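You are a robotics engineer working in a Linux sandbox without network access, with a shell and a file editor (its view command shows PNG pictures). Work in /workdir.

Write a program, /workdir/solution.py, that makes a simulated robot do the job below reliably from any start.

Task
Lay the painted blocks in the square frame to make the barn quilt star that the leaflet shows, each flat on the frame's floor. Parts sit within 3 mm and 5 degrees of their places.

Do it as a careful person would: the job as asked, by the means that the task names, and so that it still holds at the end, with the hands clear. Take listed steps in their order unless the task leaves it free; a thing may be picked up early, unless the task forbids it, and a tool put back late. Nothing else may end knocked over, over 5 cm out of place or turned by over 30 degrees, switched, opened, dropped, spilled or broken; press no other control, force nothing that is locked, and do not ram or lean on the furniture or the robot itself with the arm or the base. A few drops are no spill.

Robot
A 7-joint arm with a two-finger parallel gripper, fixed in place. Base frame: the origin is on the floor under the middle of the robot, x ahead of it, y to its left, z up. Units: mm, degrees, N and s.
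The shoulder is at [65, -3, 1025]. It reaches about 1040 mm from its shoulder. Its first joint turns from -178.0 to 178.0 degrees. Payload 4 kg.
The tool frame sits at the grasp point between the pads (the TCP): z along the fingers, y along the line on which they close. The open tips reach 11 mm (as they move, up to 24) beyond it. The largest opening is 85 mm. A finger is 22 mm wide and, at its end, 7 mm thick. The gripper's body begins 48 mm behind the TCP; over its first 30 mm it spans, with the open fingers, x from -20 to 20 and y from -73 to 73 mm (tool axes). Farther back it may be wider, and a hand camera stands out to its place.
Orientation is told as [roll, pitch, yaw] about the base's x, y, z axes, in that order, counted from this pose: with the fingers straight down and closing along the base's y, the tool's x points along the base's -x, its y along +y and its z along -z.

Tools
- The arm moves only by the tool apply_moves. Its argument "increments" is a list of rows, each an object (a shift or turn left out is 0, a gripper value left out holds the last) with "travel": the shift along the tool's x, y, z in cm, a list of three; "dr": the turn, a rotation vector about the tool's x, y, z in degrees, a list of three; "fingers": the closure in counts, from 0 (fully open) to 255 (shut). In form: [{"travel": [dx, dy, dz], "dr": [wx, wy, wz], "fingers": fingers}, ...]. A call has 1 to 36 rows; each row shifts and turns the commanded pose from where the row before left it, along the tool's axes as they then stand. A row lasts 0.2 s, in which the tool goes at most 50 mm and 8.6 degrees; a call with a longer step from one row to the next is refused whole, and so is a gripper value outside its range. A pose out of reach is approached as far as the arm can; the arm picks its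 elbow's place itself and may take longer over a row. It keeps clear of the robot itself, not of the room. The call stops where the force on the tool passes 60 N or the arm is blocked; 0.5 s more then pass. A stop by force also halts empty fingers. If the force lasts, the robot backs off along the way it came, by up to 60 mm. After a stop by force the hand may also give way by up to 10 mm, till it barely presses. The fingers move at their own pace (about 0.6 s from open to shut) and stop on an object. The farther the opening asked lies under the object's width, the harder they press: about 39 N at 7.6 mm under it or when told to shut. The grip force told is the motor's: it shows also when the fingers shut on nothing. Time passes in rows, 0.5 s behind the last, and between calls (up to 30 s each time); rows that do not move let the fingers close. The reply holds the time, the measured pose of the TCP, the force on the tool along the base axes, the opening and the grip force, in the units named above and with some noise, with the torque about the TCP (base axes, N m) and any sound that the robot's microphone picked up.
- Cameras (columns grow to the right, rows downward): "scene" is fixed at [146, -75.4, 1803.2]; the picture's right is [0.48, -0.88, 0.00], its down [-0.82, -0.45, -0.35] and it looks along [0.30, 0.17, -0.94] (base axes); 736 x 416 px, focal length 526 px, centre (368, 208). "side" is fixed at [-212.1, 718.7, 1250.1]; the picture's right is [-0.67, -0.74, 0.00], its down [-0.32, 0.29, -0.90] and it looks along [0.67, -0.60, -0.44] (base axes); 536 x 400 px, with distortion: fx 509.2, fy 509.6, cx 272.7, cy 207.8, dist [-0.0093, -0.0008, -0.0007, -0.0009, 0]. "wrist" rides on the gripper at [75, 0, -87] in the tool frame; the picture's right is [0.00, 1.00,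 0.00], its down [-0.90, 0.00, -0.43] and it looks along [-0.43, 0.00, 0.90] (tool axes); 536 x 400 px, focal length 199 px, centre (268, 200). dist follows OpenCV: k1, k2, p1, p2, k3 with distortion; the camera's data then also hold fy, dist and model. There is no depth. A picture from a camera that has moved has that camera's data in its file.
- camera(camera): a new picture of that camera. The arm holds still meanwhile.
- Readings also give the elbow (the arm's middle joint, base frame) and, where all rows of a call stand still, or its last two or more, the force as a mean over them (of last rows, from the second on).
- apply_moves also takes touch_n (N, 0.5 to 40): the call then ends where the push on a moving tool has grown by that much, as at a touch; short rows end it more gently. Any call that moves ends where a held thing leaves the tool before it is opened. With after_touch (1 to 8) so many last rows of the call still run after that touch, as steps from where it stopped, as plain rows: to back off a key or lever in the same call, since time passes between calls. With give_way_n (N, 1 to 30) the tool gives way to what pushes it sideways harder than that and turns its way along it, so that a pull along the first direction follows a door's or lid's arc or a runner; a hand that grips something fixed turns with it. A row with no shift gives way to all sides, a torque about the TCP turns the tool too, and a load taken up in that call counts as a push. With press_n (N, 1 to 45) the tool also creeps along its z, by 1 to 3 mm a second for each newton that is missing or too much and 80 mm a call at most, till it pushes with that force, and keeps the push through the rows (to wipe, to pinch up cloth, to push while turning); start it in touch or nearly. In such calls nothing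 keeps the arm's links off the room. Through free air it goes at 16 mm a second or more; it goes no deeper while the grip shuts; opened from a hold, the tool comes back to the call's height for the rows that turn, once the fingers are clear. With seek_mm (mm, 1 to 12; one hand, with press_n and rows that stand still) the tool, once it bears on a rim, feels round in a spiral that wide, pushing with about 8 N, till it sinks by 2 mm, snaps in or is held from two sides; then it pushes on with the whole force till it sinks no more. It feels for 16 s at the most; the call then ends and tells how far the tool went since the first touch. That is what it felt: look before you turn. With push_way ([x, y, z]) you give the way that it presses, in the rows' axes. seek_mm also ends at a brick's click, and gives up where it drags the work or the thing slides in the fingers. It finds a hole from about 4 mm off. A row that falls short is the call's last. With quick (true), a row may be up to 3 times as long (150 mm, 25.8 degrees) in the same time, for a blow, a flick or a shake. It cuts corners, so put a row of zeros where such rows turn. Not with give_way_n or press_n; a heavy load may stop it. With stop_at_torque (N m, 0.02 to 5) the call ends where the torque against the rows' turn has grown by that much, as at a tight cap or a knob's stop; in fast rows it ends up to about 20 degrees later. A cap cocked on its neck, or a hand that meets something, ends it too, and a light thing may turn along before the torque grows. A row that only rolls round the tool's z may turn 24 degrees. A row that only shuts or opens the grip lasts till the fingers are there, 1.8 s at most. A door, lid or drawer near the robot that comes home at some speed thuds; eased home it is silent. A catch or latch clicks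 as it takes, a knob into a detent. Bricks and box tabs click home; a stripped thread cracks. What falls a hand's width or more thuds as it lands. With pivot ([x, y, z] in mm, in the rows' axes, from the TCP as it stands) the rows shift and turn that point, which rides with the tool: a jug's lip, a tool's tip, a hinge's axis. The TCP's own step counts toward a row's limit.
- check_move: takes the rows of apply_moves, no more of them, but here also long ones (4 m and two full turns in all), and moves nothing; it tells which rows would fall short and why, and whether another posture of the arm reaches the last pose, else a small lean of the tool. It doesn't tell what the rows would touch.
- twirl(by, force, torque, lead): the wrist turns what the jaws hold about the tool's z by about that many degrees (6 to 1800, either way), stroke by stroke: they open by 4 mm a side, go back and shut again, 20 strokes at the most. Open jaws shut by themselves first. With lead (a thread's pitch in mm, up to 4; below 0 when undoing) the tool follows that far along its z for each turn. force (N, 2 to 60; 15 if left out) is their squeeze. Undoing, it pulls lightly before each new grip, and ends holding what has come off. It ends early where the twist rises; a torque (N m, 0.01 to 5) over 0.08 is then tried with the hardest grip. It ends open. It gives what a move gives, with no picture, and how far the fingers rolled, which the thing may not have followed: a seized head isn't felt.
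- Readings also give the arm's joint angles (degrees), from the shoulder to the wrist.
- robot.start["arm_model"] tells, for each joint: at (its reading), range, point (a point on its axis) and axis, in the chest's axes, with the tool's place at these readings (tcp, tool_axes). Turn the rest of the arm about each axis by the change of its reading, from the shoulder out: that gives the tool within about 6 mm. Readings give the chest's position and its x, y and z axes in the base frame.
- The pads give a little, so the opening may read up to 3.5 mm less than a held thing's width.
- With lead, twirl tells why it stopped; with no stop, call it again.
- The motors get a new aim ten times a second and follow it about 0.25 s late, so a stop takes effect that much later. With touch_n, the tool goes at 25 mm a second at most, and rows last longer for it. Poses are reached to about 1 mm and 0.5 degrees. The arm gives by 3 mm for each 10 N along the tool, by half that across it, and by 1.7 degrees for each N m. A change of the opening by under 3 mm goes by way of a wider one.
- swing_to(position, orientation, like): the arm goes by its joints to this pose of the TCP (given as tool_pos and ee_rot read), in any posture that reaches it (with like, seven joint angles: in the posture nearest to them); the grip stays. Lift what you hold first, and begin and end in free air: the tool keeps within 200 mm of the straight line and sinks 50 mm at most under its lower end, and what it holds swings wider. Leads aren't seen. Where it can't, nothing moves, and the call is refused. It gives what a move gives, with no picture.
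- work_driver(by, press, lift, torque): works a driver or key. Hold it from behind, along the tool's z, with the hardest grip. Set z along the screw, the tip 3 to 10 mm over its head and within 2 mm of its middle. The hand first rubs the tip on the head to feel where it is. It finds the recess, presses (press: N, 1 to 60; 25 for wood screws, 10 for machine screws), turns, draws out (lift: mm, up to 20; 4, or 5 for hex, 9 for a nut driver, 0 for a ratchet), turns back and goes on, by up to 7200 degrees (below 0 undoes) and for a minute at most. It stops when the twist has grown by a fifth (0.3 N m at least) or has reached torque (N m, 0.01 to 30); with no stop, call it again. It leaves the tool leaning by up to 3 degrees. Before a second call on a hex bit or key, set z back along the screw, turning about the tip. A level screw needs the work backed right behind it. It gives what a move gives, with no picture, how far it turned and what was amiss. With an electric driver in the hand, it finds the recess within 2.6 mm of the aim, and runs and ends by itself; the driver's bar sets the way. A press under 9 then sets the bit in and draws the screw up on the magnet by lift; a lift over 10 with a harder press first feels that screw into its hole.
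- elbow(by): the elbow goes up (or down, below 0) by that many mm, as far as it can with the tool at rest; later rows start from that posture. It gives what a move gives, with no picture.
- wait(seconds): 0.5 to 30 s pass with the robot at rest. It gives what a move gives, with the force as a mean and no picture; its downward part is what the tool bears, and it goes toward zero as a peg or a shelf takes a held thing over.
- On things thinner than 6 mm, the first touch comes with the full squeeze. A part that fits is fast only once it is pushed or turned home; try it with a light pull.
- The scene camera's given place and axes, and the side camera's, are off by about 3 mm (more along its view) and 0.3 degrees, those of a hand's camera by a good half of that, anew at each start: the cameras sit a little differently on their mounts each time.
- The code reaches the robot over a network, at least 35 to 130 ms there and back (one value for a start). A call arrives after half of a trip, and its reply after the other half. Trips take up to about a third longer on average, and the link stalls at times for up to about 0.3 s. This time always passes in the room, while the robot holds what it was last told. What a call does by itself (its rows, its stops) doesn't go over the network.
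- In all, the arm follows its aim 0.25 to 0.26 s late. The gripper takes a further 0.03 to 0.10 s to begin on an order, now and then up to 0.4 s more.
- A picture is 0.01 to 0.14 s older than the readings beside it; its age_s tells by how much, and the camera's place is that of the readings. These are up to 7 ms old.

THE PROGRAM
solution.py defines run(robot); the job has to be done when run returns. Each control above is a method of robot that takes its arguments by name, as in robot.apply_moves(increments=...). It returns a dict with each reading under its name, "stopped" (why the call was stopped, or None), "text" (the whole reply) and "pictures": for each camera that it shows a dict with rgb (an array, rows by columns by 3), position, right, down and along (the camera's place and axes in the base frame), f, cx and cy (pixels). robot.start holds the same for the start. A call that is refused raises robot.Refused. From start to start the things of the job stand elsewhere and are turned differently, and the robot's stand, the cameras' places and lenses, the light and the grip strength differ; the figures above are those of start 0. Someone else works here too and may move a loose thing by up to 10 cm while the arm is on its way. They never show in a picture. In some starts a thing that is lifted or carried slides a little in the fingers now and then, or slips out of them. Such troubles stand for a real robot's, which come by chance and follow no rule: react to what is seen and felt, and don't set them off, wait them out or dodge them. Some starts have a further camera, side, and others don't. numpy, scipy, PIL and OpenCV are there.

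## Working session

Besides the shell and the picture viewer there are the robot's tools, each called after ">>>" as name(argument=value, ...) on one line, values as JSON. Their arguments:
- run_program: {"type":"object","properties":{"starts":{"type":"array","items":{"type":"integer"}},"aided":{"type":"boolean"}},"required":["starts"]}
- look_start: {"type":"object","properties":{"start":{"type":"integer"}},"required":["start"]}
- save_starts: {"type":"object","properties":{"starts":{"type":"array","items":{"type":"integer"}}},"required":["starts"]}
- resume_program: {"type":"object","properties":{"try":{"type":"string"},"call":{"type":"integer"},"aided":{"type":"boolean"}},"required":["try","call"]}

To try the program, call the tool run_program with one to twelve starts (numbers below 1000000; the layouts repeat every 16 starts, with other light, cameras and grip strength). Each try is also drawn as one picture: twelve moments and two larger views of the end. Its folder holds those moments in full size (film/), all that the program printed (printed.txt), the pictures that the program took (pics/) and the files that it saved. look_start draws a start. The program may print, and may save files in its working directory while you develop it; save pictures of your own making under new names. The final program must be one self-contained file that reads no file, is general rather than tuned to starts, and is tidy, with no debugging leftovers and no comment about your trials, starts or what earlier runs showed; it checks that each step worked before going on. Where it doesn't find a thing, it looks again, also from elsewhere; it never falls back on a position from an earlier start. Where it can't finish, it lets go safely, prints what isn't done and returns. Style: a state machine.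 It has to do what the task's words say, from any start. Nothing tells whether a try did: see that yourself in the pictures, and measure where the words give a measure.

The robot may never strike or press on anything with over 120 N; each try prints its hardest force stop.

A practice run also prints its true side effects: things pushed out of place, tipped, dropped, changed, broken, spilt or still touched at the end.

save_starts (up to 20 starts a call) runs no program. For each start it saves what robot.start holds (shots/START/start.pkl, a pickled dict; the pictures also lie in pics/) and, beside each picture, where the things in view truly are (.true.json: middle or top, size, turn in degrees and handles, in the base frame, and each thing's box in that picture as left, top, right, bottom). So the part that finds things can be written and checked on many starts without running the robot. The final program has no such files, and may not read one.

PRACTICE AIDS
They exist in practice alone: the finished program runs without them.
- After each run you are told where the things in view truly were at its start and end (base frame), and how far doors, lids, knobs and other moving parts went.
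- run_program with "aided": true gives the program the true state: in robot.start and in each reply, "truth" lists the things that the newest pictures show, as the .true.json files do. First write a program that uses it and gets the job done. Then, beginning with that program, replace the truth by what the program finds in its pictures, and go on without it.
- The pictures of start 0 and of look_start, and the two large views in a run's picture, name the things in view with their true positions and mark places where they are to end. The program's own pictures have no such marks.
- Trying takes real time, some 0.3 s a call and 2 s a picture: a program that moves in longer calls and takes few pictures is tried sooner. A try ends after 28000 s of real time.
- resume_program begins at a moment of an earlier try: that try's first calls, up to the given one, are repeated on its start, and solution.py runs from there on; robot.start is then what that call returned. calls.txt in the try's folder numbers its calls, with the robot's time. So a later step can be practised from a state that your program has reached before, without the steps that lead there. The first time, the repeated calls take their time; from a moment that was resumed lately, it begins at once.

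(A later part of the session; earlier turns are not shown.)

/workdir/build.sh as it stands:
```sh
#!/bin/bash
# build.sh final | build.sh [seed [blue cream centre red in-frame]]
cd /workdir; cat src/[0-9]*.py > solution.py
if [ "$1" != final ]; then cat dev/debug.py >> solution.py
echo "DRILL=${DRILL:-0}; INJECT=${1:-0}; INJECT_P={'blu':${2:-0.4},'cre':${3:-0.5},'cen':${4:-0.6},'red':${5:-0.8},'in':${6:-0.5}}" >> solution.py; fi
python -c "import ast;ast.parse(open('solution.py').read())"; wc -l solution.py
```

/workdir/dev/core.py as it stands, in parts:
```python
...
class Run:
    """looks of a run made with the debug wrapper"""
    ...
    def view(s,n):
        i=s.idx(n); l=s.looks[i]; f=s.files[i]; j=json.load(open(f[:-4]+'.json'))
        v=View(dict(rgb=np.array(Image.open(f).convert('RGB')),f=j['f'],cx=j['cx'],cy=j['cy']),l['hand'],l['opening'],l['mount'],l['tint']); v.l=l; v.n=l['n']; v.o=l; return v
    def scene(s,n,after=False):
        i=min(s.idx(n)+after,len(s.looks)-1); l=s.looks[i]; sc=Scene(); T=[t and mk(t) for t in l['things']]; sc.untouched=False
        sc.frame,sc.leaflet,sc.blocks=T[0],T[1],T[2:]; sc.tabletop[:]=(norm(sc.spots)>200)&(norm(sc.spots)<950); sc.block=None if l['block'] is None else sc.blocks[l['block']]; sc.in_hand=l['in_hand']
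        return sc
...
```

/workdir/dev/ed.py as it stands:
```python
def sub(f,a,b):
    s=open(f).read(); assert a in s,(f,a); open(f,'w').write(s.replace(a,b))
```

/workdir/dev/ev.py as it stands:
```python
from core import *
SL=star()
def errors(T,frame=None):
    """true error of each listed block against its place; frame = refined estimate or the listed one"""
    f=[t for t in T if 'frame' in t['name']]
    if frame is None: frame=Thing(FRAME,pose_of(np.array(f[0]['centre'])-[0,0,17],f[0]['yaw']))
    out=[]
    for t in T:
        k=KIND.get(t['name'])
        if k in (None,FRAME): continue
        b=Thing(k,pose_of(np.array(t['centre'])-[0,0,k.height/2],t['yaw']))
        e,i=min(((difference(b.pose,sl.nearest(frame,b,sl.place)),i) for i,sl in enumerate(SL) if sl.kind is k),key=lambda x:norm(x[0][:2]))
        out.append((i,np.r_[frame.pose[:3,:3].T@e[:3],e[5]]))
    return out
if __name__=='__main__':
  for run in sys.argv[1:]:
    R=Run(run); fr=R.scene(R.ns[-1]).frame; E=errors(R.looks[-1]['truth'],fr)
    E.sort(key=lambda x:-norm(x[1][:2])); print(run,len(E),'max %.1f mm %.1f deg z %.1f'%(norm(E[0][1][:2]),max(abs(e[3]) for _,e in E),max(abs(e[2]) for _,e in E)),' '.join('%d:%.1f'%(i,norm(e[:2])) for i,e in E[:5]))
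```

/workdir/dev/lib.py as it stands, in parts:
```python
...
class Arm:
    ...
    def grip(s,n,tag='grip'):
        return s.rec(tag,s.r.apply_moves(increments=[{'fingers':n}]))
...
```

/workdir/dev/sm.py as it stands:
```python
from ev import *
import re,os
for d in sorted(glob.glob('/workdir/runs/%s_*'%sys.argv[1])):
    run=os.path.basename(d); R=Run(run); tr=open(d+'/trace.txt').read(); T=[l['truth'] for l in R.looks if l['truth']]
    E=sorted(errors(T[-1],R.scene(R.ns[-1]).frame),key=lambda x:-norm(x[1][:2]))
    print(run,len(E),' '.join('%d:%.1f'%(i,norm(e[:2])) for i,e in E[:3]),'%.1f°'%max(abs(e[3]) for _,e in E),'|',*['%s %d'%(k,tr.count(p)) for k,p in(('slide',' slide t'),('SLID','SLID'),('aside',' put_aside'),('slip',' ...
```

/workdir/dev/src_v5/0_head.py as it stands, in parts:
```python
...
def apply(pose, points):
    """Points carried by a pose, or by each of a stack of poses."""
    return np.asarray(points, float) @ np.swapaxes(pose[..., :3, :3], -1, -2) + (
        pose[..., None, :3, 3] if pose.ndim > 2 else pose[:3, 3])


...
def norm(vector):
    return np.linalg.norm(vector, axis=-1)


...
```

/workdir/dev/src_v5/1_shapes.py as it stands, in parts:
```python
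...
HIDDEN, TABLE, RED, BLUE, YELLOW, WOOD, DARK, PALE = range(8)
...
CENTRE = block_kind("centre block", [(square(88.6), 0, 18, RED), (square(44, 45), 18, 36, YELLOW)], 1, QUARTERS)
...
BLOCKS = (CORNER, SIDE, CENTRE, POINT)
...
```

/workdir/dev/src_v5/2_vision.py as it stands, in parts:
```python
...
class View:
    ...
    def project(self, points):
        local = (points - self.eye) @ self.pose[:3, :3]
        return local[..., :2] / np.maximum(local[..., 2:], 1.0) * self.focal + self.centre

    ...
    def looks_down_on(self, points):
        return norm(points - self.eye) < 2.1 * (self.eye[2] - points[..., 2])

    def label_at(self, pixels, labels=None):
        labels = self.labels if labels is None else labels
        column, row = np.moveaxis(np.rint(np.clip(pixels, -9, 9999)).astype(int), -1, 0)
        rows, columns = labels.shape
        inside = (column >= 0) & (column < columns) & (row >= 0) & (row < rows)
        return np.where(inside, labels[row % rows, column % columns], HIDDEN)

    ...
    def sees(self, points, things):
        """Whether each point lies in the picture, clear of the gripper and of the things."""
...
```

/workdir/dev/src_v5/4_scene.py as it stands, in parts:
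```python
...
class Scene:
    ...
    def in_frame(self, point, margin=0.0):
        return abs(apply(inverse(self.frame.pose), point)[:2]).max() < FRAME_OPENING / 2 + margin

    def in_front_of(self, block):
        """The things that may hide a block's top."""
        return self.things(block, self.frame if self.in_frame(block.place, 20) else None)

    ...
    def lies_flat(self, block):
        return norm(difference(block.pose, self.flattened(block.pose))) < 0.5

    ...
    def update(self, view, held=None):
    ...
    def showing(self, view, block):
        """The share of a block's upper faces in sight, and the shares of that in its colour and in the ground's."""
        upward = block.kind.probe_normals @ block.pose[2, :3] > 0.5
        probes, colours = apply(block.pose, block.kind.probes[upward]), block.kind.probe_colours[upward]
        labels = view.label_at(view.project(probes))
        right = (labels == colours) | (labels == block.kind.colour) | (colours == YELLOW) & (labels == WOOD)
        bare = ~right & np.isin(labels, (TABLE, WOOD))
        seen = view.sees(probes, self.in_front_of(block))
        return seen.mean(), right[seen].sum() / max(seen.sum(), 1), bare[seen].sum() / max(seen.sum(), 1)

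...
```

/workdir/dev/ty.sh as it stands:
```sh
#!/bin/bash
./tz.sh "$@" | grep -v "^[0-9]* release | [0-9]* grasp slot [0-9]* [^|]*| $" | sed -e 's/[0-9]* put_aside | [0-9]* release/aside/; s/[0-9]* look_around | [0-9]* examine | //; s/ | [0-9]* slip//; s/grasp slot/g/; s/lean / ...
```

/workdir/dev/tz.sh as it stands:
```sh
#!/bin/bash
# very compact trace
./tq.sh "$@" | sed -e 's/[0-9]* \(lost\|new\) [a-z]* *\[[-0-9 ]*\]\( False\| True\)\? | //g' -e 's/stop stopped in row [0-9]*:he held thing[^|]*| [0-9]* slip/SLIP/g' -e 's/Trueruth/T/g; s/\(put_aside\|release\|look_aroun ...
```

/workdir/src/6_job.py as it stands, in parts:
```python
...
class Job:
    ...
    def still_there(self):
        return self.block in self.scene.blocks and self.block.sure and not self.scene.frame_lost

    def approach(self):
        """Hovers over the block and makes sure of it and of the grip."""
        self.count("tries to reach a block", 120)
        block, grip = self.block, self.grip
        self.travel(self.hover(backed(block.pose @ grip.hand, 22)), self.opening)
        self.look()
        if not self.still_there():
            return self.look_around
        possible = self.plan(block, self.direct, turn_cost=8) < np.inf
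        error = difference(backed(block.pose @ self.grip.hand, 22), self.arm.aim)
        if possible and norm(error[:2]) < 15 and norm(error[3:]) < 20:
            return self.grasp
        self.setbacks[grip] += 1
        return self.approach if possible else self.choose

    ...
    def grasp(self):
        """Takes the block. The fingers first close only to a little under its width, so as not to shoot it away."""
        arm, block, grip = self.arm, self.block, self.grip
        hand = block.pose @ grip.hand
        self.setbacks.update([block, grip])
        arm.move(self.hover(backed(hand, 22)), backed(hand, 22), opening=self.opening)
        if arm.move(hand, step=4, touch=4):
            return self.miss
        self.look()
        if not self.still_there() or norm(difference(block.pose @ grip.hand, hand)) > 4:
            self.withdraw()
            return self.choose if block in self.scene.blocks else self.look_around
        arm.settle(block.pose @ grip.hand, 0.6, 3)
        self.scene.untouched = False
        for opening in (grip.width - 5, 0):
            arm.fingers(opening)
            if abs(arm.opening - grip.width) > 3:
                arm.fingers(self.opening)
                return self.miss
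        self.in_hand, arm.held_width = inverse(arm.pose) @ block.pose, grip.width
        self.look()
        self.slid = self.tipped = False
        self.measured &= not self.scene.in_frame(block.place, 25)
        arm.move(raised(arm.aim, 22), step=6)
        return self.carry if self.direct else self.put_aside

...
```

View /workdir/v/b.png

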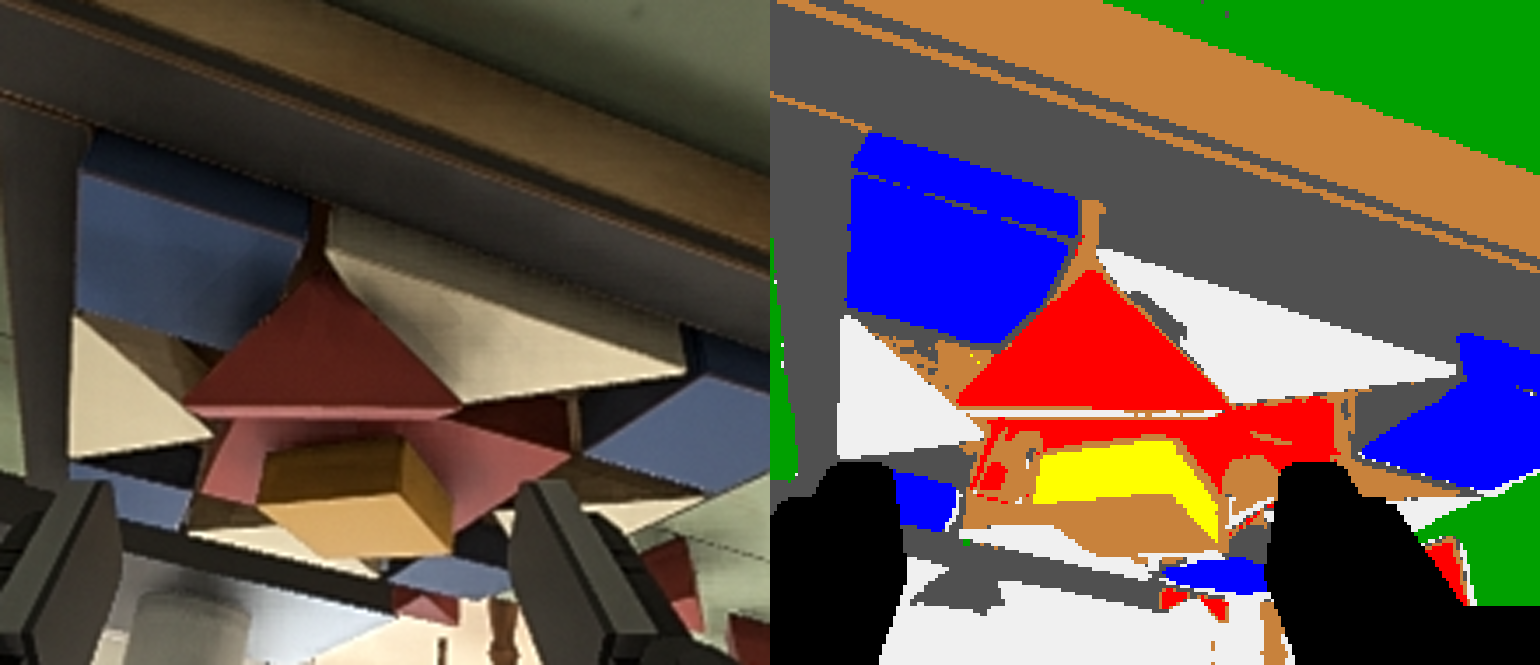

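```bash
cd /workdir/dev && cat > ang.py <<'E'
from core import *
import multiprocessing as mp
def one(run):
    R=Run(run); out=[]
    for n in R.ns[20:400:2]:
        v=R.view(n); sc=R.scene(n); 
        if not v.l['truth']: continue
        T=[np.array(t['centre']) for t in v.l['truth']]
        for b in sc.blocks:
            if not b.sure or (b is sc.block and sc.in_hand is not None) or not v.looks_down_on(b.place): continue
            if b.kind is not CENTRE and min(norm(t-b.middle) for t in T)>10: continue
            if b.kind is CENTRE and not sc.in_frame(b.place): continue
            up=b.kind.probe_normals@b.pose[2,:3]>0.5
            P=apply(b.pose,b.kind.probes[up]); N=b.kind.probe_normals[up]@b.pose[:3,:3].T; C=b.kind.probe_colours[up]
            L=v.label_at(v.project(P)); right=(L==C)|(L==b.kind.colour)|(C==YELLOW)&(L==WOOD)
            seen=v.sees(P,sc.in_front_of(b)); cos=((v.eye-P)*N).sum(1)/norm(v.eye-P)
            out+= [(BLOCKS.index(b.kind),sc.lies_flat(b),c,r) for c,r in zip(cos[seen][::3],right[seen][::3])]
    return out
runs=[r.split('/')[-1] for r in glob.glob('/workdir/runs/031_*')+glob.glob('/workdir/runs/028_*')]
with mp.Pool(4) as p: A=np.array(sum(p.map(one,runs),[]),float)
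for k in range(4):
  for fl in (1,0):
    B=A[(A[:,0]==k)&(A[:,1]==fl)]; s=''
    for lo,hi in zip((-1,0,.1,.2,.3,.35,.4,.45,.5,.6),(0,.1,.2,.3,.35,.4,.45,.5,.6,1)):
        m=(B[:,2]>=lo)&(B[:,2]<hi); s+=' %.2f:%s(%d)'%(lo,'%.2f'%B[m,3].mean() if m.any() else '-',m.sum())
    print(BLOCKS[k].name[:4],fl,s)
E
nproc; time python ang.py
```

```text
2
blue 1  -1.00:-(0) 0.00:-(0) 0.10:-(0) 0.20:-(0) 0.30:1.00(1) 0.35:0.83(58) 0.40:0.88(773) 0.45:0.92(2426) 0.50:0.97(13166) 0.60:0.97(119730)
blue 0  -1.00:1.00(32) 0.00:-(0) 0.10:-(0) 0.20:-(0) 0.30:-(0) 0.35:-(0) 0.40:-(0) 0.45:-(0) 0.50:-(0) 0.60:1.00(74)
crea 1  -1.00:-(0) 0.00:-(0) 0.10:-(0) 0.20:-(0) 0.30:-(0) 0.35:0.96(56) 0.40:0.94(1070) 0.45:0.96(2216) 0.50:0.98(7784) 0.60:0.98(98771)
crea 0  -1.00:-(0) 0.00:-(0) 0.10:1.00(11) 0.20:1.00(10) 0.30:-(0) 0.35:-(0) 0.40:-(0) 0.45:-(0) 0.50:-(0) 0.60:0.98(234)
cent 1  -1.00:-(0) 0.00:-(0) 0.10:-(0) 0.20:-(0) 0.30:0.82(22) 0.35:0.70(186) 0.40:0.78(429) 0.45:0.88(781) 0.50:0.86(2986) 0.60:0.96(72961)
cent 0  -1.00:-(0) 0.00:-(0) 0.10:-(0) 0.20:-(0) 0.30:-(0) 0.35:-(0) 0.40:-(0) 0.45:-(0) 0.50:-(0) 0.60:0.94(253)
red  1  -1.00:-(0) 0.00:-(0) 0.10:-(0) 0.20:0.00(1) 0.30:0.91(11) 0.35:0.90(93) 0.40:0.88(1013) 0.45:0.94(1779) 0.50:0.96(7632) 0.60:0.99(43188)
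red  0  -1.00:0.94(239) 0.00:0.49(715) 0.10:0.89(254) 0.20:0.97(348) 0.30:1.00(141) 0.35:1.00(27) 0.40:1.00(194) 0.45:1.00(443) 0.50:1.00(266) 0.60:1.00(2193)
real	2m24.687s
user	4m33.400s
sys	0m2.732s
```

```bash
cd /workdir/dev && cat > e1.py <<'E'
from ed import sub
sub('/workdir/src/4_scene.py','''        """The share of a block's upper faces in sight, and the shares of that in its colour and in the ground's."""
        upward = block.kind.probe_normals @ block.pose[2, :3] > 0.5
        probes, colours = apply(block.pose, block.kind.probes[upward]), block.kind.probe_colours[upward]
''','''        """The share of a block's upper faces in sight, and the shares of that in its colour and in the ground's.

        A face that is seen at a glancing angle does not count: it shines."""
        normals = block.kind.probe_normals @ block.pose[:3, :3].T
        upward = normals[:, 2] > 0.5
        probes, colours = apply(block.pose, block.kind.probes[upward]), block.kind.probe_colours[upward]
        glancing = abs(((view.eye - probes) * normals[upward]).sum(axis=1)) < 0.45 * norm(view.eye - probes)
''')
sub('/workdir/src/4_scene.py','''        seen = view.sees(probes, self.in_front_of(block))
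        return seen.mean(), right''','''        seen = view.sees(probes, self.in_front_of(block)) & ~glancing
        return seen.mean(), right''')
sub('/workdir/src/6_job.py','''        if not self.still_there():
            return self.look_around
        possible =''','''        if not self.still_there():
            self.setbacks.update([block, grip, grip.width])
            return self.look_around
        possible =''')
E
cat ed.py; python e1.py; cat > t231.py <<'E'
from core import *
R=Run('031_start231')
for n in (380,390,400,410,1642):
    v=R.view(n); sc=R.scene(n); b=sc.block
    print(n,'  showing',np.round(sc.showing(v,b),2),[np.round(sc.showing(v,c),2) for c in sc.blocks if c.kind is CENTRE])
    sc.update(v); print('   after',b in sc.blocks,b.sure,[(t.kind.name[:4],t.known,t.sure) for t in sc.blocks if sc.in_frame(t.place) and not t.sure])
E
python t231.py
```

```text
def sub(f,a,b):
    s=open(f).read(); assert a in s,(f,a); open(f,'w').write(s.replace(a,b))
380   showing [0. 0. 0.] [array([0.23, 0.74, 0.24])]
   after True True [('blue', True, False)]
390   showing [0. 0. 0.] [array([0.21, 0.77, 0.23])]
   after True True []
400   showing [0. 0. 0.] [array([0.21, 0.77, 0.19])]
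   after True True [('cent', False, False)]
410   showing [0. 0. 0.] [array([0.22, 0.76, 0.21])]
   after True True [('cent', False, False)]
1642   showing [0. 0. 0.] [array([0.25, 0.69, 0.29])]
   after True True [('cent', False, False)]
```

```bash
cd /workdir/dev && python - <<'E'
from ed import sub
sub('/workdir/src/6_job.py','self.setbacks.update([block, grip, grip.width])','self.setbacks.update([block, grip])')
E
cd .. && grep -h -A3 " slide " runs/031_start228/trace.txt | cut -c1-160 | head -70; ./build.sh 7 0.2 0.2 0.35 0.3 0.6
```

```text
415 slide t662 crea [377.8 56.6 767.2 -85.4 0.0]
419    stop stopped in row 9: the force on the tool changed by as much as was asked; the commanded pos [369.5, 54.4, 808.9] [0.7, 0.2, -0.1]
423    PLACED 6 [-0.3 0.8 0.0] True True
423 approach t681 red  [667.1 346.9 740.2 -52.3 0.0]
--
479 slide t767 crea [452.4 -3.3 767.2 6.3 0.0]
483    stop stopped in row 7: the force on the tool changed by as much as was asked; the commanded pos [452.2, -10.0, 808.6] [0.7, 0.5, 0.2]
487    PLACED 7 [1.3 -0.4 1.0] True True
487 measure t788
--
495 slide t804 crea [451.8 -3.3 767.2 6.2 0.0]
499    stop stopped in row 9: the force on the tool changed by as much as was asked; the commanded pos [452.5, -11.3, 808.8] [0.2, 0.1, 0.0]
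503    PLACED 7 [1.5 -2.5 0.4] True True
503 measure t824
--
511 slide t840 cent [445.4 62.8 767.2 -85.4 0.0]
515    stop stopped in row 7: the force on the tool changed by as much as was asked; the commanded pos [446.4, 63.3, 826.9] [0.3, -1.0, 0.4]
519    PLACED 8 [-0.1 -0.5 0.1] True True
519 measure t859
--
527 slide t876 blue [518.2 1.2 767.2 -86.0 0.0]
531    stop stopped in row 7: the force on the tool changed by as much as was asked; the commanded pos [517.9, 2.9, 809.0] [0.0, -0.5, 0.9]
535    PLACED 3 [1.2 -1.0 -0.2] True True
535 measure t896
--
543 slide t914 blue [518.4 0.4 767.2 -86.4 0.0]
547    stop stopped in row 8: the force on the tool changed by as much as was asked; the commanded pos [518.9, -0.5, 808.9] [-0.1, 0.0, -0.3]
551    PLACED 3 [0.9 -0.9 -0.2] True True
551 measure t932
--
559 slide t950 cent [445.6 63.0 767.2 -85.4 0.0]
563    stop stopped in row 7: the force on the tool changed by as much as was asked; the commanded pos [445.2, 61.9, 826.8] [-0.8, -0.3, 0.1]
567    PLACED 8 [-0.1 -0.4 0.0] True True
567 measure t967
--
575 slide t984 red  [416.8 4.2 767.2 50.0 0.0]
579    stop stopped in row 7: the force on the tool changed by as much as was asked; the commanded pos [420.8, 1.2, 820.8] [-0.6, 0.3, -0.2]
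583    PLACED 14 [0.3 -0.0 0.2] True True
583 measure t1003
--
591 slide t1019 red  [416.1 4.5 767.2 49.7 0.0]
595    stop stopped in row 8: the force on the tool changed by as much as was asked; the commanded pos [419.3, 1.5, 820.9] [-0.3, 0.2, 0.1]
599    PLACED 14 [0.1 0.0 0.2] True True
599 approach t1038 red  [398.8 440.1 740.2 -115.3 0.0]
--
731 slide t1278 crea [514.3 70.5 767.2 94.4 0.0]
735    stop stopped in row 7: the force on the tool changed by as much as was asked; the commanded pos [521.6, 70.4, 808.8] [-0.3, 1.2, 0.0]
739    PLACED 4 [1.1 -0.4 0.1] True True
739 measure t1299
--
747 slide t1314 red  [503.2 32.8 767.2 139.3 0.0]
751    stop stopped in row 9: the force on the tool changed by as much as was asked; the commanded pos [505.7, 37.5, 820.8] [-0.7, 1.2, 0.7]
755    PLACED 16 [0.9 -0.0 -0.1] True True
755 measure t1333
--
764 end steps=199 reach a block=22 lay a block=20 blocks that sl=3 examinations o=4 blocks set asi=2 checks of the =14 slide a block =11 real 1491
2078 solution.py
```

```bash
cd /workdir && grep -h " slide t\|make_room" runs/031_*/trace.txt | grep -v " 0.0\]$" | cut -c1-160; grep -h " slide t" runs/028_*/trace.txt | grep -v " 0.0\]$" | wc -l;  grep -c " slide t.*[1-9][0-9]\.[0-9]\]$" runs/028_*/trace.txt; grep -h "REFUSED\|EXC\|REACH" runs/031_*/trace.txt | cut -c1-200 | head
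```

```text
18
runs/028_start220/trace.txt:18
runs/028_start221/trace.txt:0
runs/028_start222/trace.txt:0
runs/028_start223/trace.txt:0
runs/028_start224/trace.txt:0
runs/028_start225/trace.txt:0
runs/028_start226/trace.txt:0
runs/028_start227/trace.txt:0
```

```bash
cd /workdir && ./build.sh 11 0.15 0.25 0.3 0.55 0.8
```

```text
2078 solution.py
```

>>> run_program(starts=[231,233,234,235,236,237,238,239], aided=true)

```text
start 231: the program ran to its end; ended at 2517 s after 1384 calls; force stops 0; side effects: none; picture: runs/032_start231/film.png
truly, at the start (base frame, mm): square quilt frame middle [445.0, 16.0, 757.0], turned -178.0 degrees; blue square block middle [718.0, -338.0, 749.0], turned 61.0 degrees; large cream triangle middle [297.0, -405.0, 749.0], turned 77.0 degrees; small red triangle middle [402.0, -345.0, 755.0], turned -124.0 degrees; small red triangle middle [309.0, -295.0, 755.0], turned -136.0 degrees; blue square block middle [526.0, 406.0, 749.0], turned -33.0 degrees; large cream triangle middle [425.0, -457.0, 749.0], turned 29.0 degrees; small red triangle middle [361.0, -178.0, 755.0], turned 48.0 degrees; small red triangle middle [275.0, -89.0, 755.0], turned 48.0 degrees; blue square block middle [388.0, 266.0, 749.0], turned 21.0 degrees; large cream triangle middle [289.0, 151.0, 749.0], turned -95.0 degrees; small red triangle middle [480.0, 270.0, 755.0], turned -96.0 degrees; small red triangle middle [480.0, 189.0, 755.0], turned -120.0 degrees; blue square block middle [333.0, 375.0, 749.0], turned -30.0 degrees; large cream triangle middle [576.0, 183.0, 749.0], turned 166.0 degrees; small red triangle middle [673.0, 335.0, 755.0], turned 40.0 degrees
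truly, at the end (base frame, mm): square quilt frame middle [444.0, 15.0, 757.0], turned -178.0 degrees; blue square block middle [379.0, -56.0, 776.0], turned 93.0 degrees; large cream triangle middle [376.0, 12.0, 776.0], turned -88.0 degrees; small red triangle middle [386.0, 45.0, 782.0], turned -43.0 degrees; small red triangle middle [412.0, -42.0, 782.0], turned -132.0 degrees; blue square block middle [515.0, -49.0, 776.0], turned -87.0 degrees; large cream triangle middle [446.0, -53.0, 776.0], turned 2.0 degrees; small red triangle middle [408.0, 71.0, 782.0], turned -43.0 degrees; small red triangle middle [500.0, 52.0, 782.0], turned 47.0 degrees; blue square block middle [509.0, 86.0, 776.0], turned -88.0 degrees; large cream triangle middle [513.0, 18.0, 776.0], turned 93.0 degrees; small red triangle middle [475.0, 74.0, 782.0], turned -133.0 degrees; small red triangle middle [389.0, -22.0, 782.0], turned -132.0 degrees; blue square block middle [373.0, 80.0, 776.0], turned -88.0 degrees; large cream triangle middle [441.0, 83.0, 776.0], turned 2.0 degrees; small red triangle middle [503.0, -16.0, 782.0], turned -42.0 degrees
The star is laid.

start 233: the program ran to its end; ended at 1715 s after 1034 calls; force stops 0; side effects: none; picture: runs/032_start233/film.png
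truly, at the start (base frame, mm): square quilt frame middle [501.0, 113.0, 757.0], turned -179.0 degrees; blue square block middle [281.0, -184.0, 749.0], turned 135.0 degrees; large cream triangle middle [431.0, -192.0, 749.0], turned -10.0 degrees; small red triangle middle [492.0, -56.0, 755.0], turned 59.0 degrees; small red triangle middle [331.0, 84.0, 755.0], turned 124.0 degrees; blue square block middle [560.0, 467.0, 749.0], turned 121.0 degrees; large cream triangle middle [534.0, -152.0, 749.0], turned 70.0 degrees; small red triangle middle [615.0, -67.0, 755.0], turned -1.0 degrees; small red triangle middle [603.0, -249.0, 755.0], turned -26.0 degrees; blue square block middle [369.0, 351.0, 749.0], turned -153.0 degrees; large cream triangle middle [379.0, 512.0, 749.0], turned 87.0 degrees; small red triangle middle [658.0, 545.0, 755.0], turned -167.0 degrees; small red triangle middle [692.0, 428.0, 755.0], turned -154.0 degrees; blue square block middle [344.0, 260.0, 749.0], turned 167.0 degrees; large cream triangle middle [477.0, 275.0, 749.0], turned -167.0 degrees; small red triangle middle [589.0, 299.0, 755.0], turned 106.0 degrees
truly, at the end (base frame, mm): square quilt frame middle [502.0, 114.0, 757.0], turned -179.0 degrees; blue square block middle [571.0, 47.0, 776.0], turned -179.0 degrees; large cream triangle middle [500.0, 182.0, 776.0], turned -179.0 degrees; small red triangle middle [443.0, 147.0, 782.0], turned -44.0 degrees; small red triangle middle [559.0, 149.0, 782.0], turned 46.0 degrees; blue square block middle [435.0, 45.0, 776.0], turned -179.0 degrees; large cream triangle middle [433.0, 114.0, 776.0], turned -89.0 degrees; small red triangle middle [468.0, 170.0, 782.0], turned 136.0 degrees; small red triangle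 middle [469.0, 56.0, 782.0], turned 46.0 degrees; blue square block middle [433.0, 181.0, 776.0], turned -179.0 degrees; large cream triangle middle [502.0, 45.0, 776.0], turned 1.0 degrees; small red triangle middle [560.0, 82.0, 782.0], turned 136.0 degrees; small red triangle middle [536.0, 57.0, 782.0], turned -44.0 degrees; blue square block middle [569.0, 183.0, 776.0], turned 91.0 degrees; large cream triangle middle [570.0, 115.0, 776.0], turned 91.0 degrees; small red triangle middle [534.0, 172.0, 782.0], turned -134.0 degrees
The star is laid.

start 234: the program ran to its end; ended at 1780 s after 1015 calls; force stops 0; side effects: none; picture: runs/032_start234/film.png
truly, at the start (base frame, mm): square quilt frame middle [372.0, 427.0, 757.0], turned -125.0 degrees; blue square block middle [540.0, 333.0, 749.0], turned 53.0 degrees; large cream triangle middle [596.0, 166.0, 749.0], turned 71.0 degrees; small red triangle middle [611.0, 287.0, 755.0], turned -123.0 degrees; small red triangle middle [304.0, 254.0, 755.0], turned -44.0 degrees; blue square block middle [13.0, 457.0, 749.0], turned -138.0 degrees; large cream triangle middle [516.0, 26.0, 749.0], turned 18.0 degrees; small red triangle middle [669.0, 105.0, 755.0], turned -132.0 degrees; small red triangle middle [488.0, 268.0, 755.0], turned 165.0 degrees; blue square block middle [223.0, 305.0, 749.0], turned -95.0 degrees; large cream triangle middle [297.0, 620.0, 749.0], turned 70.0 degrees; small red triangle middle [257.0, 826.0, 755.0], turned 106.0 degrees; small red triangle middle [231.0, 560.0, 755.0], turned 115.0 degrees; blue square block middle [-37.0, 734.0, 749.0], turned 178.0 degrees; large cream triangle middle [63.0, 590.0, 749.0], turned 113.0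 degrees; small red triangle middle [213.0, 658.0, 755.0], turned 56.0 degrees
truly, at the end (base frame, mm): square quilt frame middle [372.0, 427.0, 757.0], turned -125.0 degrees; blue square block middle [277.0, 410.0, 776.0], turned 55.0 degrees; large cream triangle middle [410.0, 483.0, 776.0], turned 145.0 degrees; small red triangle middle [306.0, 431.0, 782.0], turned -169.0 degrees; small red triangle middle [344.0, 488.0, 782.0], turned 100.0 degrees; blue square block middle [389.0, 332.0, 776.0], turned -125.0 degrees; large cream triangle middle [427.0, 386.0, 776.0], turned 55.0 degrees; small red triangle middle [398.0, 366.0, 782.0], turned -80.0 degrees; small red triangle middle [312.0, 398.0, 782.0], turned 10.0 degrees; blue square block middle [355.0, 521.0, 776.0], turned -125.0 degrees; large cream triangle middle [316.0, 466.0, 776.0], turned -124.0 degrees; small red triangle middle [432.0, 454.0, 782.0], turned -170.0 degrees; small red triangle middle [376.0, 494.0, 782.0], turned 100.0 degrees; blue square block middle [466.0, 443.0, 776.0], turned 145.0 degrees; large cream triangle middle [332.0, 370.0, 776.0], turned -35.0 degrees; small red triangle middle [437.0, 420.0, 782.0], turned 10.0 degrees
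The star is laid.

start 235: the program ran to its end; ended at 1444 s after 835 calls; force stops 0; side effects: none; picture: runs/032_start235/film.png
truly, at the start (base frame, mm): square quilt frame middle [515.0, -14.0, 757.0], turned -91.0 degrees; blue square block middle [579.0, -165.0, 749.0], turned -92.0 degrees; large cream triangle middle [427.0, -478.0, 749.0], turned 136.0 degrees; small red triangle middle [631.0, -317.0, 755.0], turned 128.0 degrees; small red triangle middle [337.0, -345.0, 755.0], turned 173.0 degrees; blue square block middle [393.0, 521.0, 749.0], turned -76.0 degrees; large cream triangle middle [483.0, -214.0, 749.0], turned -81.0 degrees; small red triangle middle [523.0, -418.0, 755.0], turned -1.0 degrees; small red triangle middle [515.0, -320.0, 755.0], turned -65.0 degrees; blue square block middle [335.0, 133.0, 749.0], turned -163.0 degrees; large cream triangle middle [335.0, 385.0, 749.0], turned -2.0 degrees; small red triangle middle [684.0, 359.0, 755.0], turned 81.0 degrees; small red triangle middle [547.0, 145.0, 755.0], turned -32.0 degrees; blue square block middle [358.0, 213.0, 749.0], turned -126.0 degrees; large cream triangle middle [449.0, 191.0, 749.0], turned 76.0 degrees; small red triangle middle [568.0, 344.0, 755.0], turned -180.0 degrees
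truly, at the end (base frame, mm): square quilt frame middle [515.0, -14.0, 757.0], turned -91.0 degrees; blue square block middle [448.0, 56.0, 776.0], turned -1.0 degrees; large cream triangle middle [584.0, -14.0, 776.0], turned 89.0 degrees; small red triangle middle [549.0, 43.0, 782.0], turned -136.0 degrees; small red triangle middle [572.0, -49.0, 782.0], turned 134.0 degrees; blue square block middle [584.0, 53.0, 776.0], turned -91.0 degrees; large cream triangle middle [516.0, 55.0, 776.0], turned 179.0 degrees; small red triangle middle [479.0, -70.0, 782.0], turned 44.0 degrees; small red triangle middle [459.0, 21.0, 782.0], turned -46.0 degrees; blue square block middle [446.0, -81.0, 776.0], turned 179.0 degrees; large cream triangle middle [513.0, -82.0, 776.0], turned -1.0 degrees; small red triangle middle [546.0, -72.0, 782.0], turned -46.0 degrees; small red triangle middle [572.0, 18.0, 782.0], turned -136.0 degrees; blue square block middle [581.0, -83.0, 776.0], turned 179.0 degrees; large cream triangle middle [447.0, -13.0, 776.0], turned -91.0 degrees; small red triangle middle [458.0, -47.0, 782.0], turned -135.0 degrees
The star is laid.

start 236: the program ran to its end; ended at 1512 s after 863 calls; force stops 0; side effects: none; picture: runs/032_start236/film.png
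truly, at the start (base frame, mm): square quilt frame middle [504.0, 58.0, 757.0], turned -97.0 degrees; blue square block middle [313.0, -273.0, 749.0], turned 106.0 degrees; large cream triangle middle [548.0, -131.0, 749.0], turned 157.0 degrees; small red triangle middle [461.0, -396.0, 755.0], turned -165.0 degrees; small red triangle middle [500.0, -252.0, 755.0], turned 76.0 degrees; blue square block middle [388.0, 472.0, 749.0], turned -151.0 degrees; large cream triangle middle [418.0, -203.0, 749.0], turned -106.0 degrees; small red triangle middle [633.0, -136.0, 755.0], turned 89.0 degrees; small red triangle middle [580.0, -264.0, 755.0], turned -160.0 degrees; blue square block middle [317.0, -37.0, 749.0], turned 71.0 degrees; large cream triangle middle [531.0, 493.0, 749.0], turned -45.0 degrees; small red triangle middle [519.0, 361.0, 755.0], turned -75.0 degrees; small red triangle middle [445.0, 366.0, 755.0], turned 58.0 degrees; blue square block middle [309.0, 229.0, 749.0], turned -51.0 degrees; large cream triangle middle [424.0, 241.0, 749.0], turned -87.0 degrees; small red triangle middle [586.0, 266.0, 755.0], turned -41.0 degrees
truly, at the end (base frame, mm): square quilt frame middle [503.0, 58.0, 757.0], turned -97.0 degrees; blue square block middle [579.0, 118.0, 776.0], turned 173.0 degrees; large cream triangle middle [511.0, 126.0, 776.0], turned 173.0 degrees; small red triangle middle [564.0, 85.0, 782.0], turned -142.0 degrees; small red triangle middle [443.0, 31.0, 782.0], turned -141.0 degrees; blue square block middle [428.0, -1.0, 776.0], turned -97.0 degrees; large cream triangle middle [496.0, -9.0, 776.0], turned -6.0 degrees; small red triangle middle [543.0, 111.0, 782.0], turned -142.0 degrees; small red triangle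 middle [530.0, 0.0, 782.0], turned -50.0 degrees; blue square block middle [444.0, 134.0, 776.0], turned 83.0 degrees; large cream triangle middle [572.0, 51.0, 776.0], turned 83.0 degrees; small red triangle middle [451.0, 98.0, 782.0], turned -52.0 degrees; small red triangle middle [463.0, 5.0, 782.0], turned 40.0 degrees; blue square block middle [563.0, -17.0, 776.0], turned -97.0 degrees; large cream triangle middle [435.0, 66.0, 776.0], turned -97.0 degrees; small red triangle middle [477.0, 119.0, 782.0], turned -52.0 degrees
The star is laid.

start 237: the program ran to its end; ended at 1499 s after 853 calls; force stops 0; side effects: none; picture: runs/032_start237/film.png
truly, at the start (base frame, mm): square quilt frame middle [371.0, 378.0, 757.0], turned -37.0 degrees; blue square block middle [527.0, 299.0, 749.0], turned -128.0 degrees; large cream triangle middle [693.0, -52.0, 749.0], turned -98.0 degrees; small red triangle middle [743.0, 229.0, 755.0], turned 49.0 degrees; small red triangle middle [773.0, 61.0, 755.0], turned -179.0 degrees; blue square block middle [423.0, 631.0, 749.0], turned -53.0 degrees; large cream triangle middle [667.0, 251.0, 749.0], turned -143.0 degrees; small red triangle middle [742.0, 381.0, 755.0], turned 137.0 degrees; small red triangle middle [562.0, 211.0, 755.0], turned 153.0 degrees; blue square block middle [36.0, 576.0, 749.0], turned 20.0 degrees; large cream triangle middle [157.0, 516.0, 749.0], turned 15.0 degrees; small red triangle middle [299.0, 749.0, 755.0], turned 94.0 degrees; small red triangle middle [535.0, 460.0, 755.0], turned 145.0 degrees; blue square block middle [106.0, 432.0, 749.0], turned -65.0 degrees; large cream triangle middle [94.0, 621.0, 749.0], turned -52.0 degrees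; small red triangle middle [308.0, 628.0, 755.0], turned 57.0 degrees
truly, at the end (base frame, mm): square quilt frame middle [371.0, 378.0, 757.0], turned -37.0 degrees; blue square block middle [358.0, 474.0, 776.0], turned -127.0 degrees; large cream triangle middle [426.0, 338.0, 776.0], turned 53.0 degrees; small red triangle middle [309.0, 353.0, 782.0], turned 7.0 degrees; small red triangle middle [397.0, 316.0, 782.0], turned 97.0 degrees; blue square block middle [276.0, 365.0, 776.0], turned -37.0 degrees; large cream triangle middle [317.0, 419.0, 776.0], turned -127.0 degrees; small red triangle middle [436.0, 371.0, 782.0], turned 8.0 degrees; small red triangle middle [432.0, 404.0, 782.0], turned 8.0 degrees; blue square block middle [384.0, 283.0, 776.0], turned -127.0 degrees; large cream triangle middle [412.0, 433.0, 776.0], turned 143.0 degrees; small red triangle middle [364.0, 313.0, 782.0], turned -83.0 degrees; small red triangle middle [345.0, 439.0, 782.0], turned 98.0 degrees; blue square block middle [466.0, 392.0, 776.0], turned -127.0 degrees; large cream triangle middle [331.0, 324.0, 776.0], turned -38.0 degrees; small red triangle middle [305.0, 385.0, 782.0], turned -172.0 degrees
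The star is laid.

start 238: the program ran to its end; ended at 1700 s after 1010 calls; force stops 0; side effects: none; picture: runs/032_start238/film.png
truly, at the start (base frame, mm): square quilt frame middle [439.0, 53.0, 757.0], turned -178.0 degrees; blue square block middle [398.0, -383.0, 749.0], turned 22.0 degrees; large cream triangle middle [329.0, -153.0, 749.0], turned 46.0 degrees; small red triangle middle [574.0, -220.0, 755.0], turned 105.0 degrees; small red triangle middle [308.0, -289.0, 755.0], turned -3.0 degrees; blue square block middle [347.0, 418.0, 749.0], turned -141.0 degrees; large cream triangle middle [617.0, -90.0, 749.0], turned -63.0 degrees; small red triangle middle [553.0, -308.0, 755.0], turned 133.0 degrees; small red triangle middle [423.0, -295.0, 755.0], turned -37.0 degrees; blue square block middle [636.0, 478.0, 749.0], turned -37.0 degrees; large cream triangle middle [398.0, 579.0, 749.0], turned -15.0 degrees; small red triangle middle [546.0, 490.0, 755.0], turned -75.0 degrees; small red triangle middle [522.0, 371.0, 755.0], turned 6.0 degrees; blue square block middle [301.0, 263.0, 749.0], turned -79.0 degrees; large cream triangle middle [452.0, 330.0, 749.0], turned 92.0 degrees; small red triangle middle [466.0, 476.0, 755.0], turned -115.0 degrees
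truly, at the end (base frame, mm): square quilt frame middle [439.0, 53.0, 757.0], turned -178.0 degrees; blue square block middle [374.0, -17.0, 776.0], turned 92.0 degrees; large cream triangle middle [508.0, 56.0, 776.0], turned 92.0 degrees; small red triangle middle [472.0, 111.0, 782.0], turned -131.0 degrees; small red triangle middle [403.0, 108.0, 782.0], turned 137.0 degrees; blue square block middle [369.0, 118.0, 776.0], turned -178.0 degrees; large cream triangle middle [442.0, -16.0, 776.0], turned 2.0 degrees; small red triangle middle [384.0, 18.0, 782.0], turned -133.0 degrees; small red triangle middle [211.0, 69.0, 61.0], turned 66.0 degrees; blue square block middle [510.0, -12.0, 776.0], turned -88.0 degrees; large cream triangle middle [371.0, 50.0, 776.0], turned -88.0 degrees; small red triangle middle [475.0, -2.0, 782.0], turned -43.0 degrees; small red triangle middle [494.0, 89.0, 782.0], turned 47.0 degrees; blue square block middle [505.0, 124.0, 776.0], turned -88.0 degrees; large cream triangle middle [438.0, 121.0, 776.0], turned -178.0 degrees; small red triangle middle [408.0, -6.0, 782.0], turned 47.0 degrees
Not finished (too many searches of the table). Not in place: 1 x red triangle.

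start 239: the program ran to its end; ended at 2245 s after 1260 calls; force stops 0; side effects: none; picture: runs/032_start239/film.png
truly, at the start (base frame, mm): square quilt frame middle [363.0, 392.0, 757.0], turned 57.0 degrees; blue square block middle [542.0, 44.0, 749.0], turned -49.0 degrees; large cream triangle middle [673.0, 127.0, 749.0], turned -21.0 degrees; small red triangle middle [780.0, 166.0, 755.0], turned -102.0 degrees; small red triangle middle [601.0, 301.0, 755.0], turned -121.0 degrees; blue square block middle [-10.0, 507.0, 749.0], turned 153.0 degrees; large cream triangle middle [472.0, 204.0, 749.0], turned -34.0 degrees; small red triangle middle [681.0, 340.0, 755.0], turned -16.0 degrees; small red triangle middle [552.0, 225.0, 755.0], turned -19.0 degrees; blue square block middle [103.0, 482.0, 749.0], turned 6.0 degrees; large cream triangle middle [87.0, 614.0, 749.0], turned -52.0 degrees; small red triangle middle [191.0, 753.0, 755.0], turned -112.0 degrees; small red triangle middle [330.0, 607.0, 755.0], turned -167.0 degrees; blue square block middle [211.0, 485.0, 749.0], turned -56.0 degrees; large cream triangle middle [209.0, 288.0, 749.0], turned -28.0 degrees; small red triangle middle [199.0, 648.0, 755.0], turned -41.0 degrees
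truly, at the end (base frame, mm): square quilt frame middle [363.0, 392.0, 757.0], turned 57.0 degrees; blue square block middle [383.0, 298.0, 776.0], turned -33.0 degrees; large cream triangle middle [327.0, 334.0, 776.0], turned -33.0 degrees; small red triangle middle [305.0, 362.0, 782.0], turned 13.0 degrees; small red triangle middle [423.0, 421.0, 782.0], turned 13.0 degrees; blue square block middle [458.0, 412.0, 776.0], turned 147.0 degrees; large cream triangle middle [306.0, 429.0, 776.0], turned -123.0 degrees; small red triangle middle [361.0, 326.0, 782.0], turned -77.0 degrees; small red triangle middle [333.0, 452.0, 782.0], turned -78.0 degrees; blue square block middle [269.0, 372.0, 776.0], turned -33.0 degrees; large cream triangle middle [421.0, 355.0, 776.0], turned 57.0 degrees; small red triangle middle [392.0, 333.0, 782.0], turned 102.0 degrees; small red triangle middle [365.0, 457.0, 782.0], turned 102.0 degrees; blue square block middle [343.0, 486.0, 776.0], turned -33.0 degrees; large cream triangle middle [401.0, 449.0, 776.0], turned 147.0 degrees; small red triangle middle [297.0, 395.0, 782.0], turned -168.0 degrees
The star is laid.
```

```bash
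cd /workdir/dev && python sm.py 032; ./ty.sh 032_start238 | tail -12; cd ..; grep -h " slide t\|make_room" runs/032_*/trace.txt | grep -v " 0.0\]$" | cut -c1-160;  grep -h "REFUSED\|EXC\|REACH" runs/032_*/trace.txt | cut -c1-200 | head; cd dev; python - <<'E'
from core import *
R=Run('032_start238')
prev=None
for l in R.log:
    if l['truth']:
        for t in l['truth']:
            if t['centre'][2]<700 and prev is None: prev=l['n']; print('floor at',l['n'],t)
E
```

```text
032_start231 15 14:1.6 10:1.4 9:1.4 179.5° | slide 6 SLID 2 aside 12 slip 11 ins 19 exam 24 meas 17 lost 28 new 39 | 2615
032_start233 15 12:1.9 6:1.9 7:1.7 0.2° | slide 8 SLID 3 aside 8 slip 7 ins 25 exam 9 meas 11 lost 6 new 11 | 1740
032_start234 15 7:2.1 15:2.1 12:1.8 179.9° | slide 2 aside 9 slip 8 ins 18 exam 14 meas 10 lost 10 new 19 | 1873
032_start235 15 13:2.2 12:1.7 7:1.4 179.9° | slide 4 SLID 1 aside 5 slip 6 ins 19 exam 10 meas 7 lost 14 new 20 | 1529
032_start236 15 13:1.6 7:1.4 12:1.4 179.8° | slide 2 SLID 3 aside 7 slip 8 ins 19 exam 10 meas 5 lost 10 new 21 | 1533
032_start237 15 12:1.6 14:1.6 0:1.4 179.9° | slide 2 SLID 1 aside 6 slip 7 ins 17 exam 10 meas 7 lost 3 new 15 | 1508
032_start238 15 12:171.7 14:1.6 7:1.5 109.0° | slide 2 aside 5 slip 6 ins 20 exam 6 meas 5 lost 5 new 10 | 1810
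032_start239 15 10:1.7 3:1.5 1:1.2 179.3° | slide 11 SLID 2 aside 7 slip 11 ins 19 exam 15 meas 19 lost 12 new 21 | 2229
369 release | 381 M8 7:[0 4 -3] 5:[-0 0 -0] 0:[0 0 0] | 381 slide crea [441 -10 767 -1 0] | 
391 g 8 ASIDE w44 L0 c0 | 
aside | 410 g 8  | 
438 INJECT slot 9 [517 3 860] in frame | 464 found [508 3 799 0] T [509, 3, 800], 0) | 466 g 9 ASIDE w30 L0 c0 | 
aside | 492 M9 4:[0 0 -0] 0:[0 0 0] 2:[-0 -0 -0] | 494 g 9  | 
545 INJECT slot 11 [404 104 859] in frame | 563 straighten | 573 found [410 113 796 54] T [411, 113, 797], 55) | 576 g 11 ASIDE w42 L0 c14 | 
aside | 601 M11 10:[1 -0 2] 9:[-0 0 -0] 0:[0 0 0] | 603 g 11  | 
634 INJECT slot 12 [374 92 856] in frame | 636 heard:hud, thud | 638 look_around | 654 g 12  | 
686 release | 698 M14 6:[-1 -0 0] 10:[1 -0 2] 11:[-1 -0 0] | 698 slide crea [441 -14 767 0 0] | 
708 g 14  | 
748 release | 760 M15 10:[1 -0 2] 14:[-0 -1 -0] 9:[-1 0 -0] | 762 g 15  | 
777 release | 781 survey | 797 search_frame | 805 survey | 821 survey | 837 search_frame | 845 survey | 845 straighten | 863 survey | 879 search_frame | 887 survey | 903 survey | 919 search_frame | 927 survey | 927 straighten | 945 survey | 961 search_frame | 969 survey | 985 survey | 1001 search_frame | 1009 survey | 1009 give_
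1215 make_room t2176 red  [370.8 134.9 754.7 -172.5 89.8]
1215 slide t2176 red  [370.8 134.9 754.7 -172.5 89.8]
915 make_room t1593 red  [425.3 465.2 778.7 -158.0 50.3]
1113 make_room t1929 red  [527.3 414.8 750.6 164.3 89.3]
1113 slide t1929 red  [527.3 414.8 750.6 164.3 89.3]
659    REFUSED swing_to it found no way there; nothing moved
660    REFUSED swing_to it found no way there; nothing moved
661    REFUSED swing_to it found no way there; nothing moved
662    REFUSED swing_to it found no way there; nothing moved
1153    REFUSED swing_to it found no way there; nothing moved
floor at 636 {'name': 'small red triangle', 'centre': [211.0, 69.0, 61.0], 'size': [59.0, 30.0, 30.0], 'yaw': 66.0, 'tilt': 90, 'foot_top_z': [46.0, 76.0]}
```

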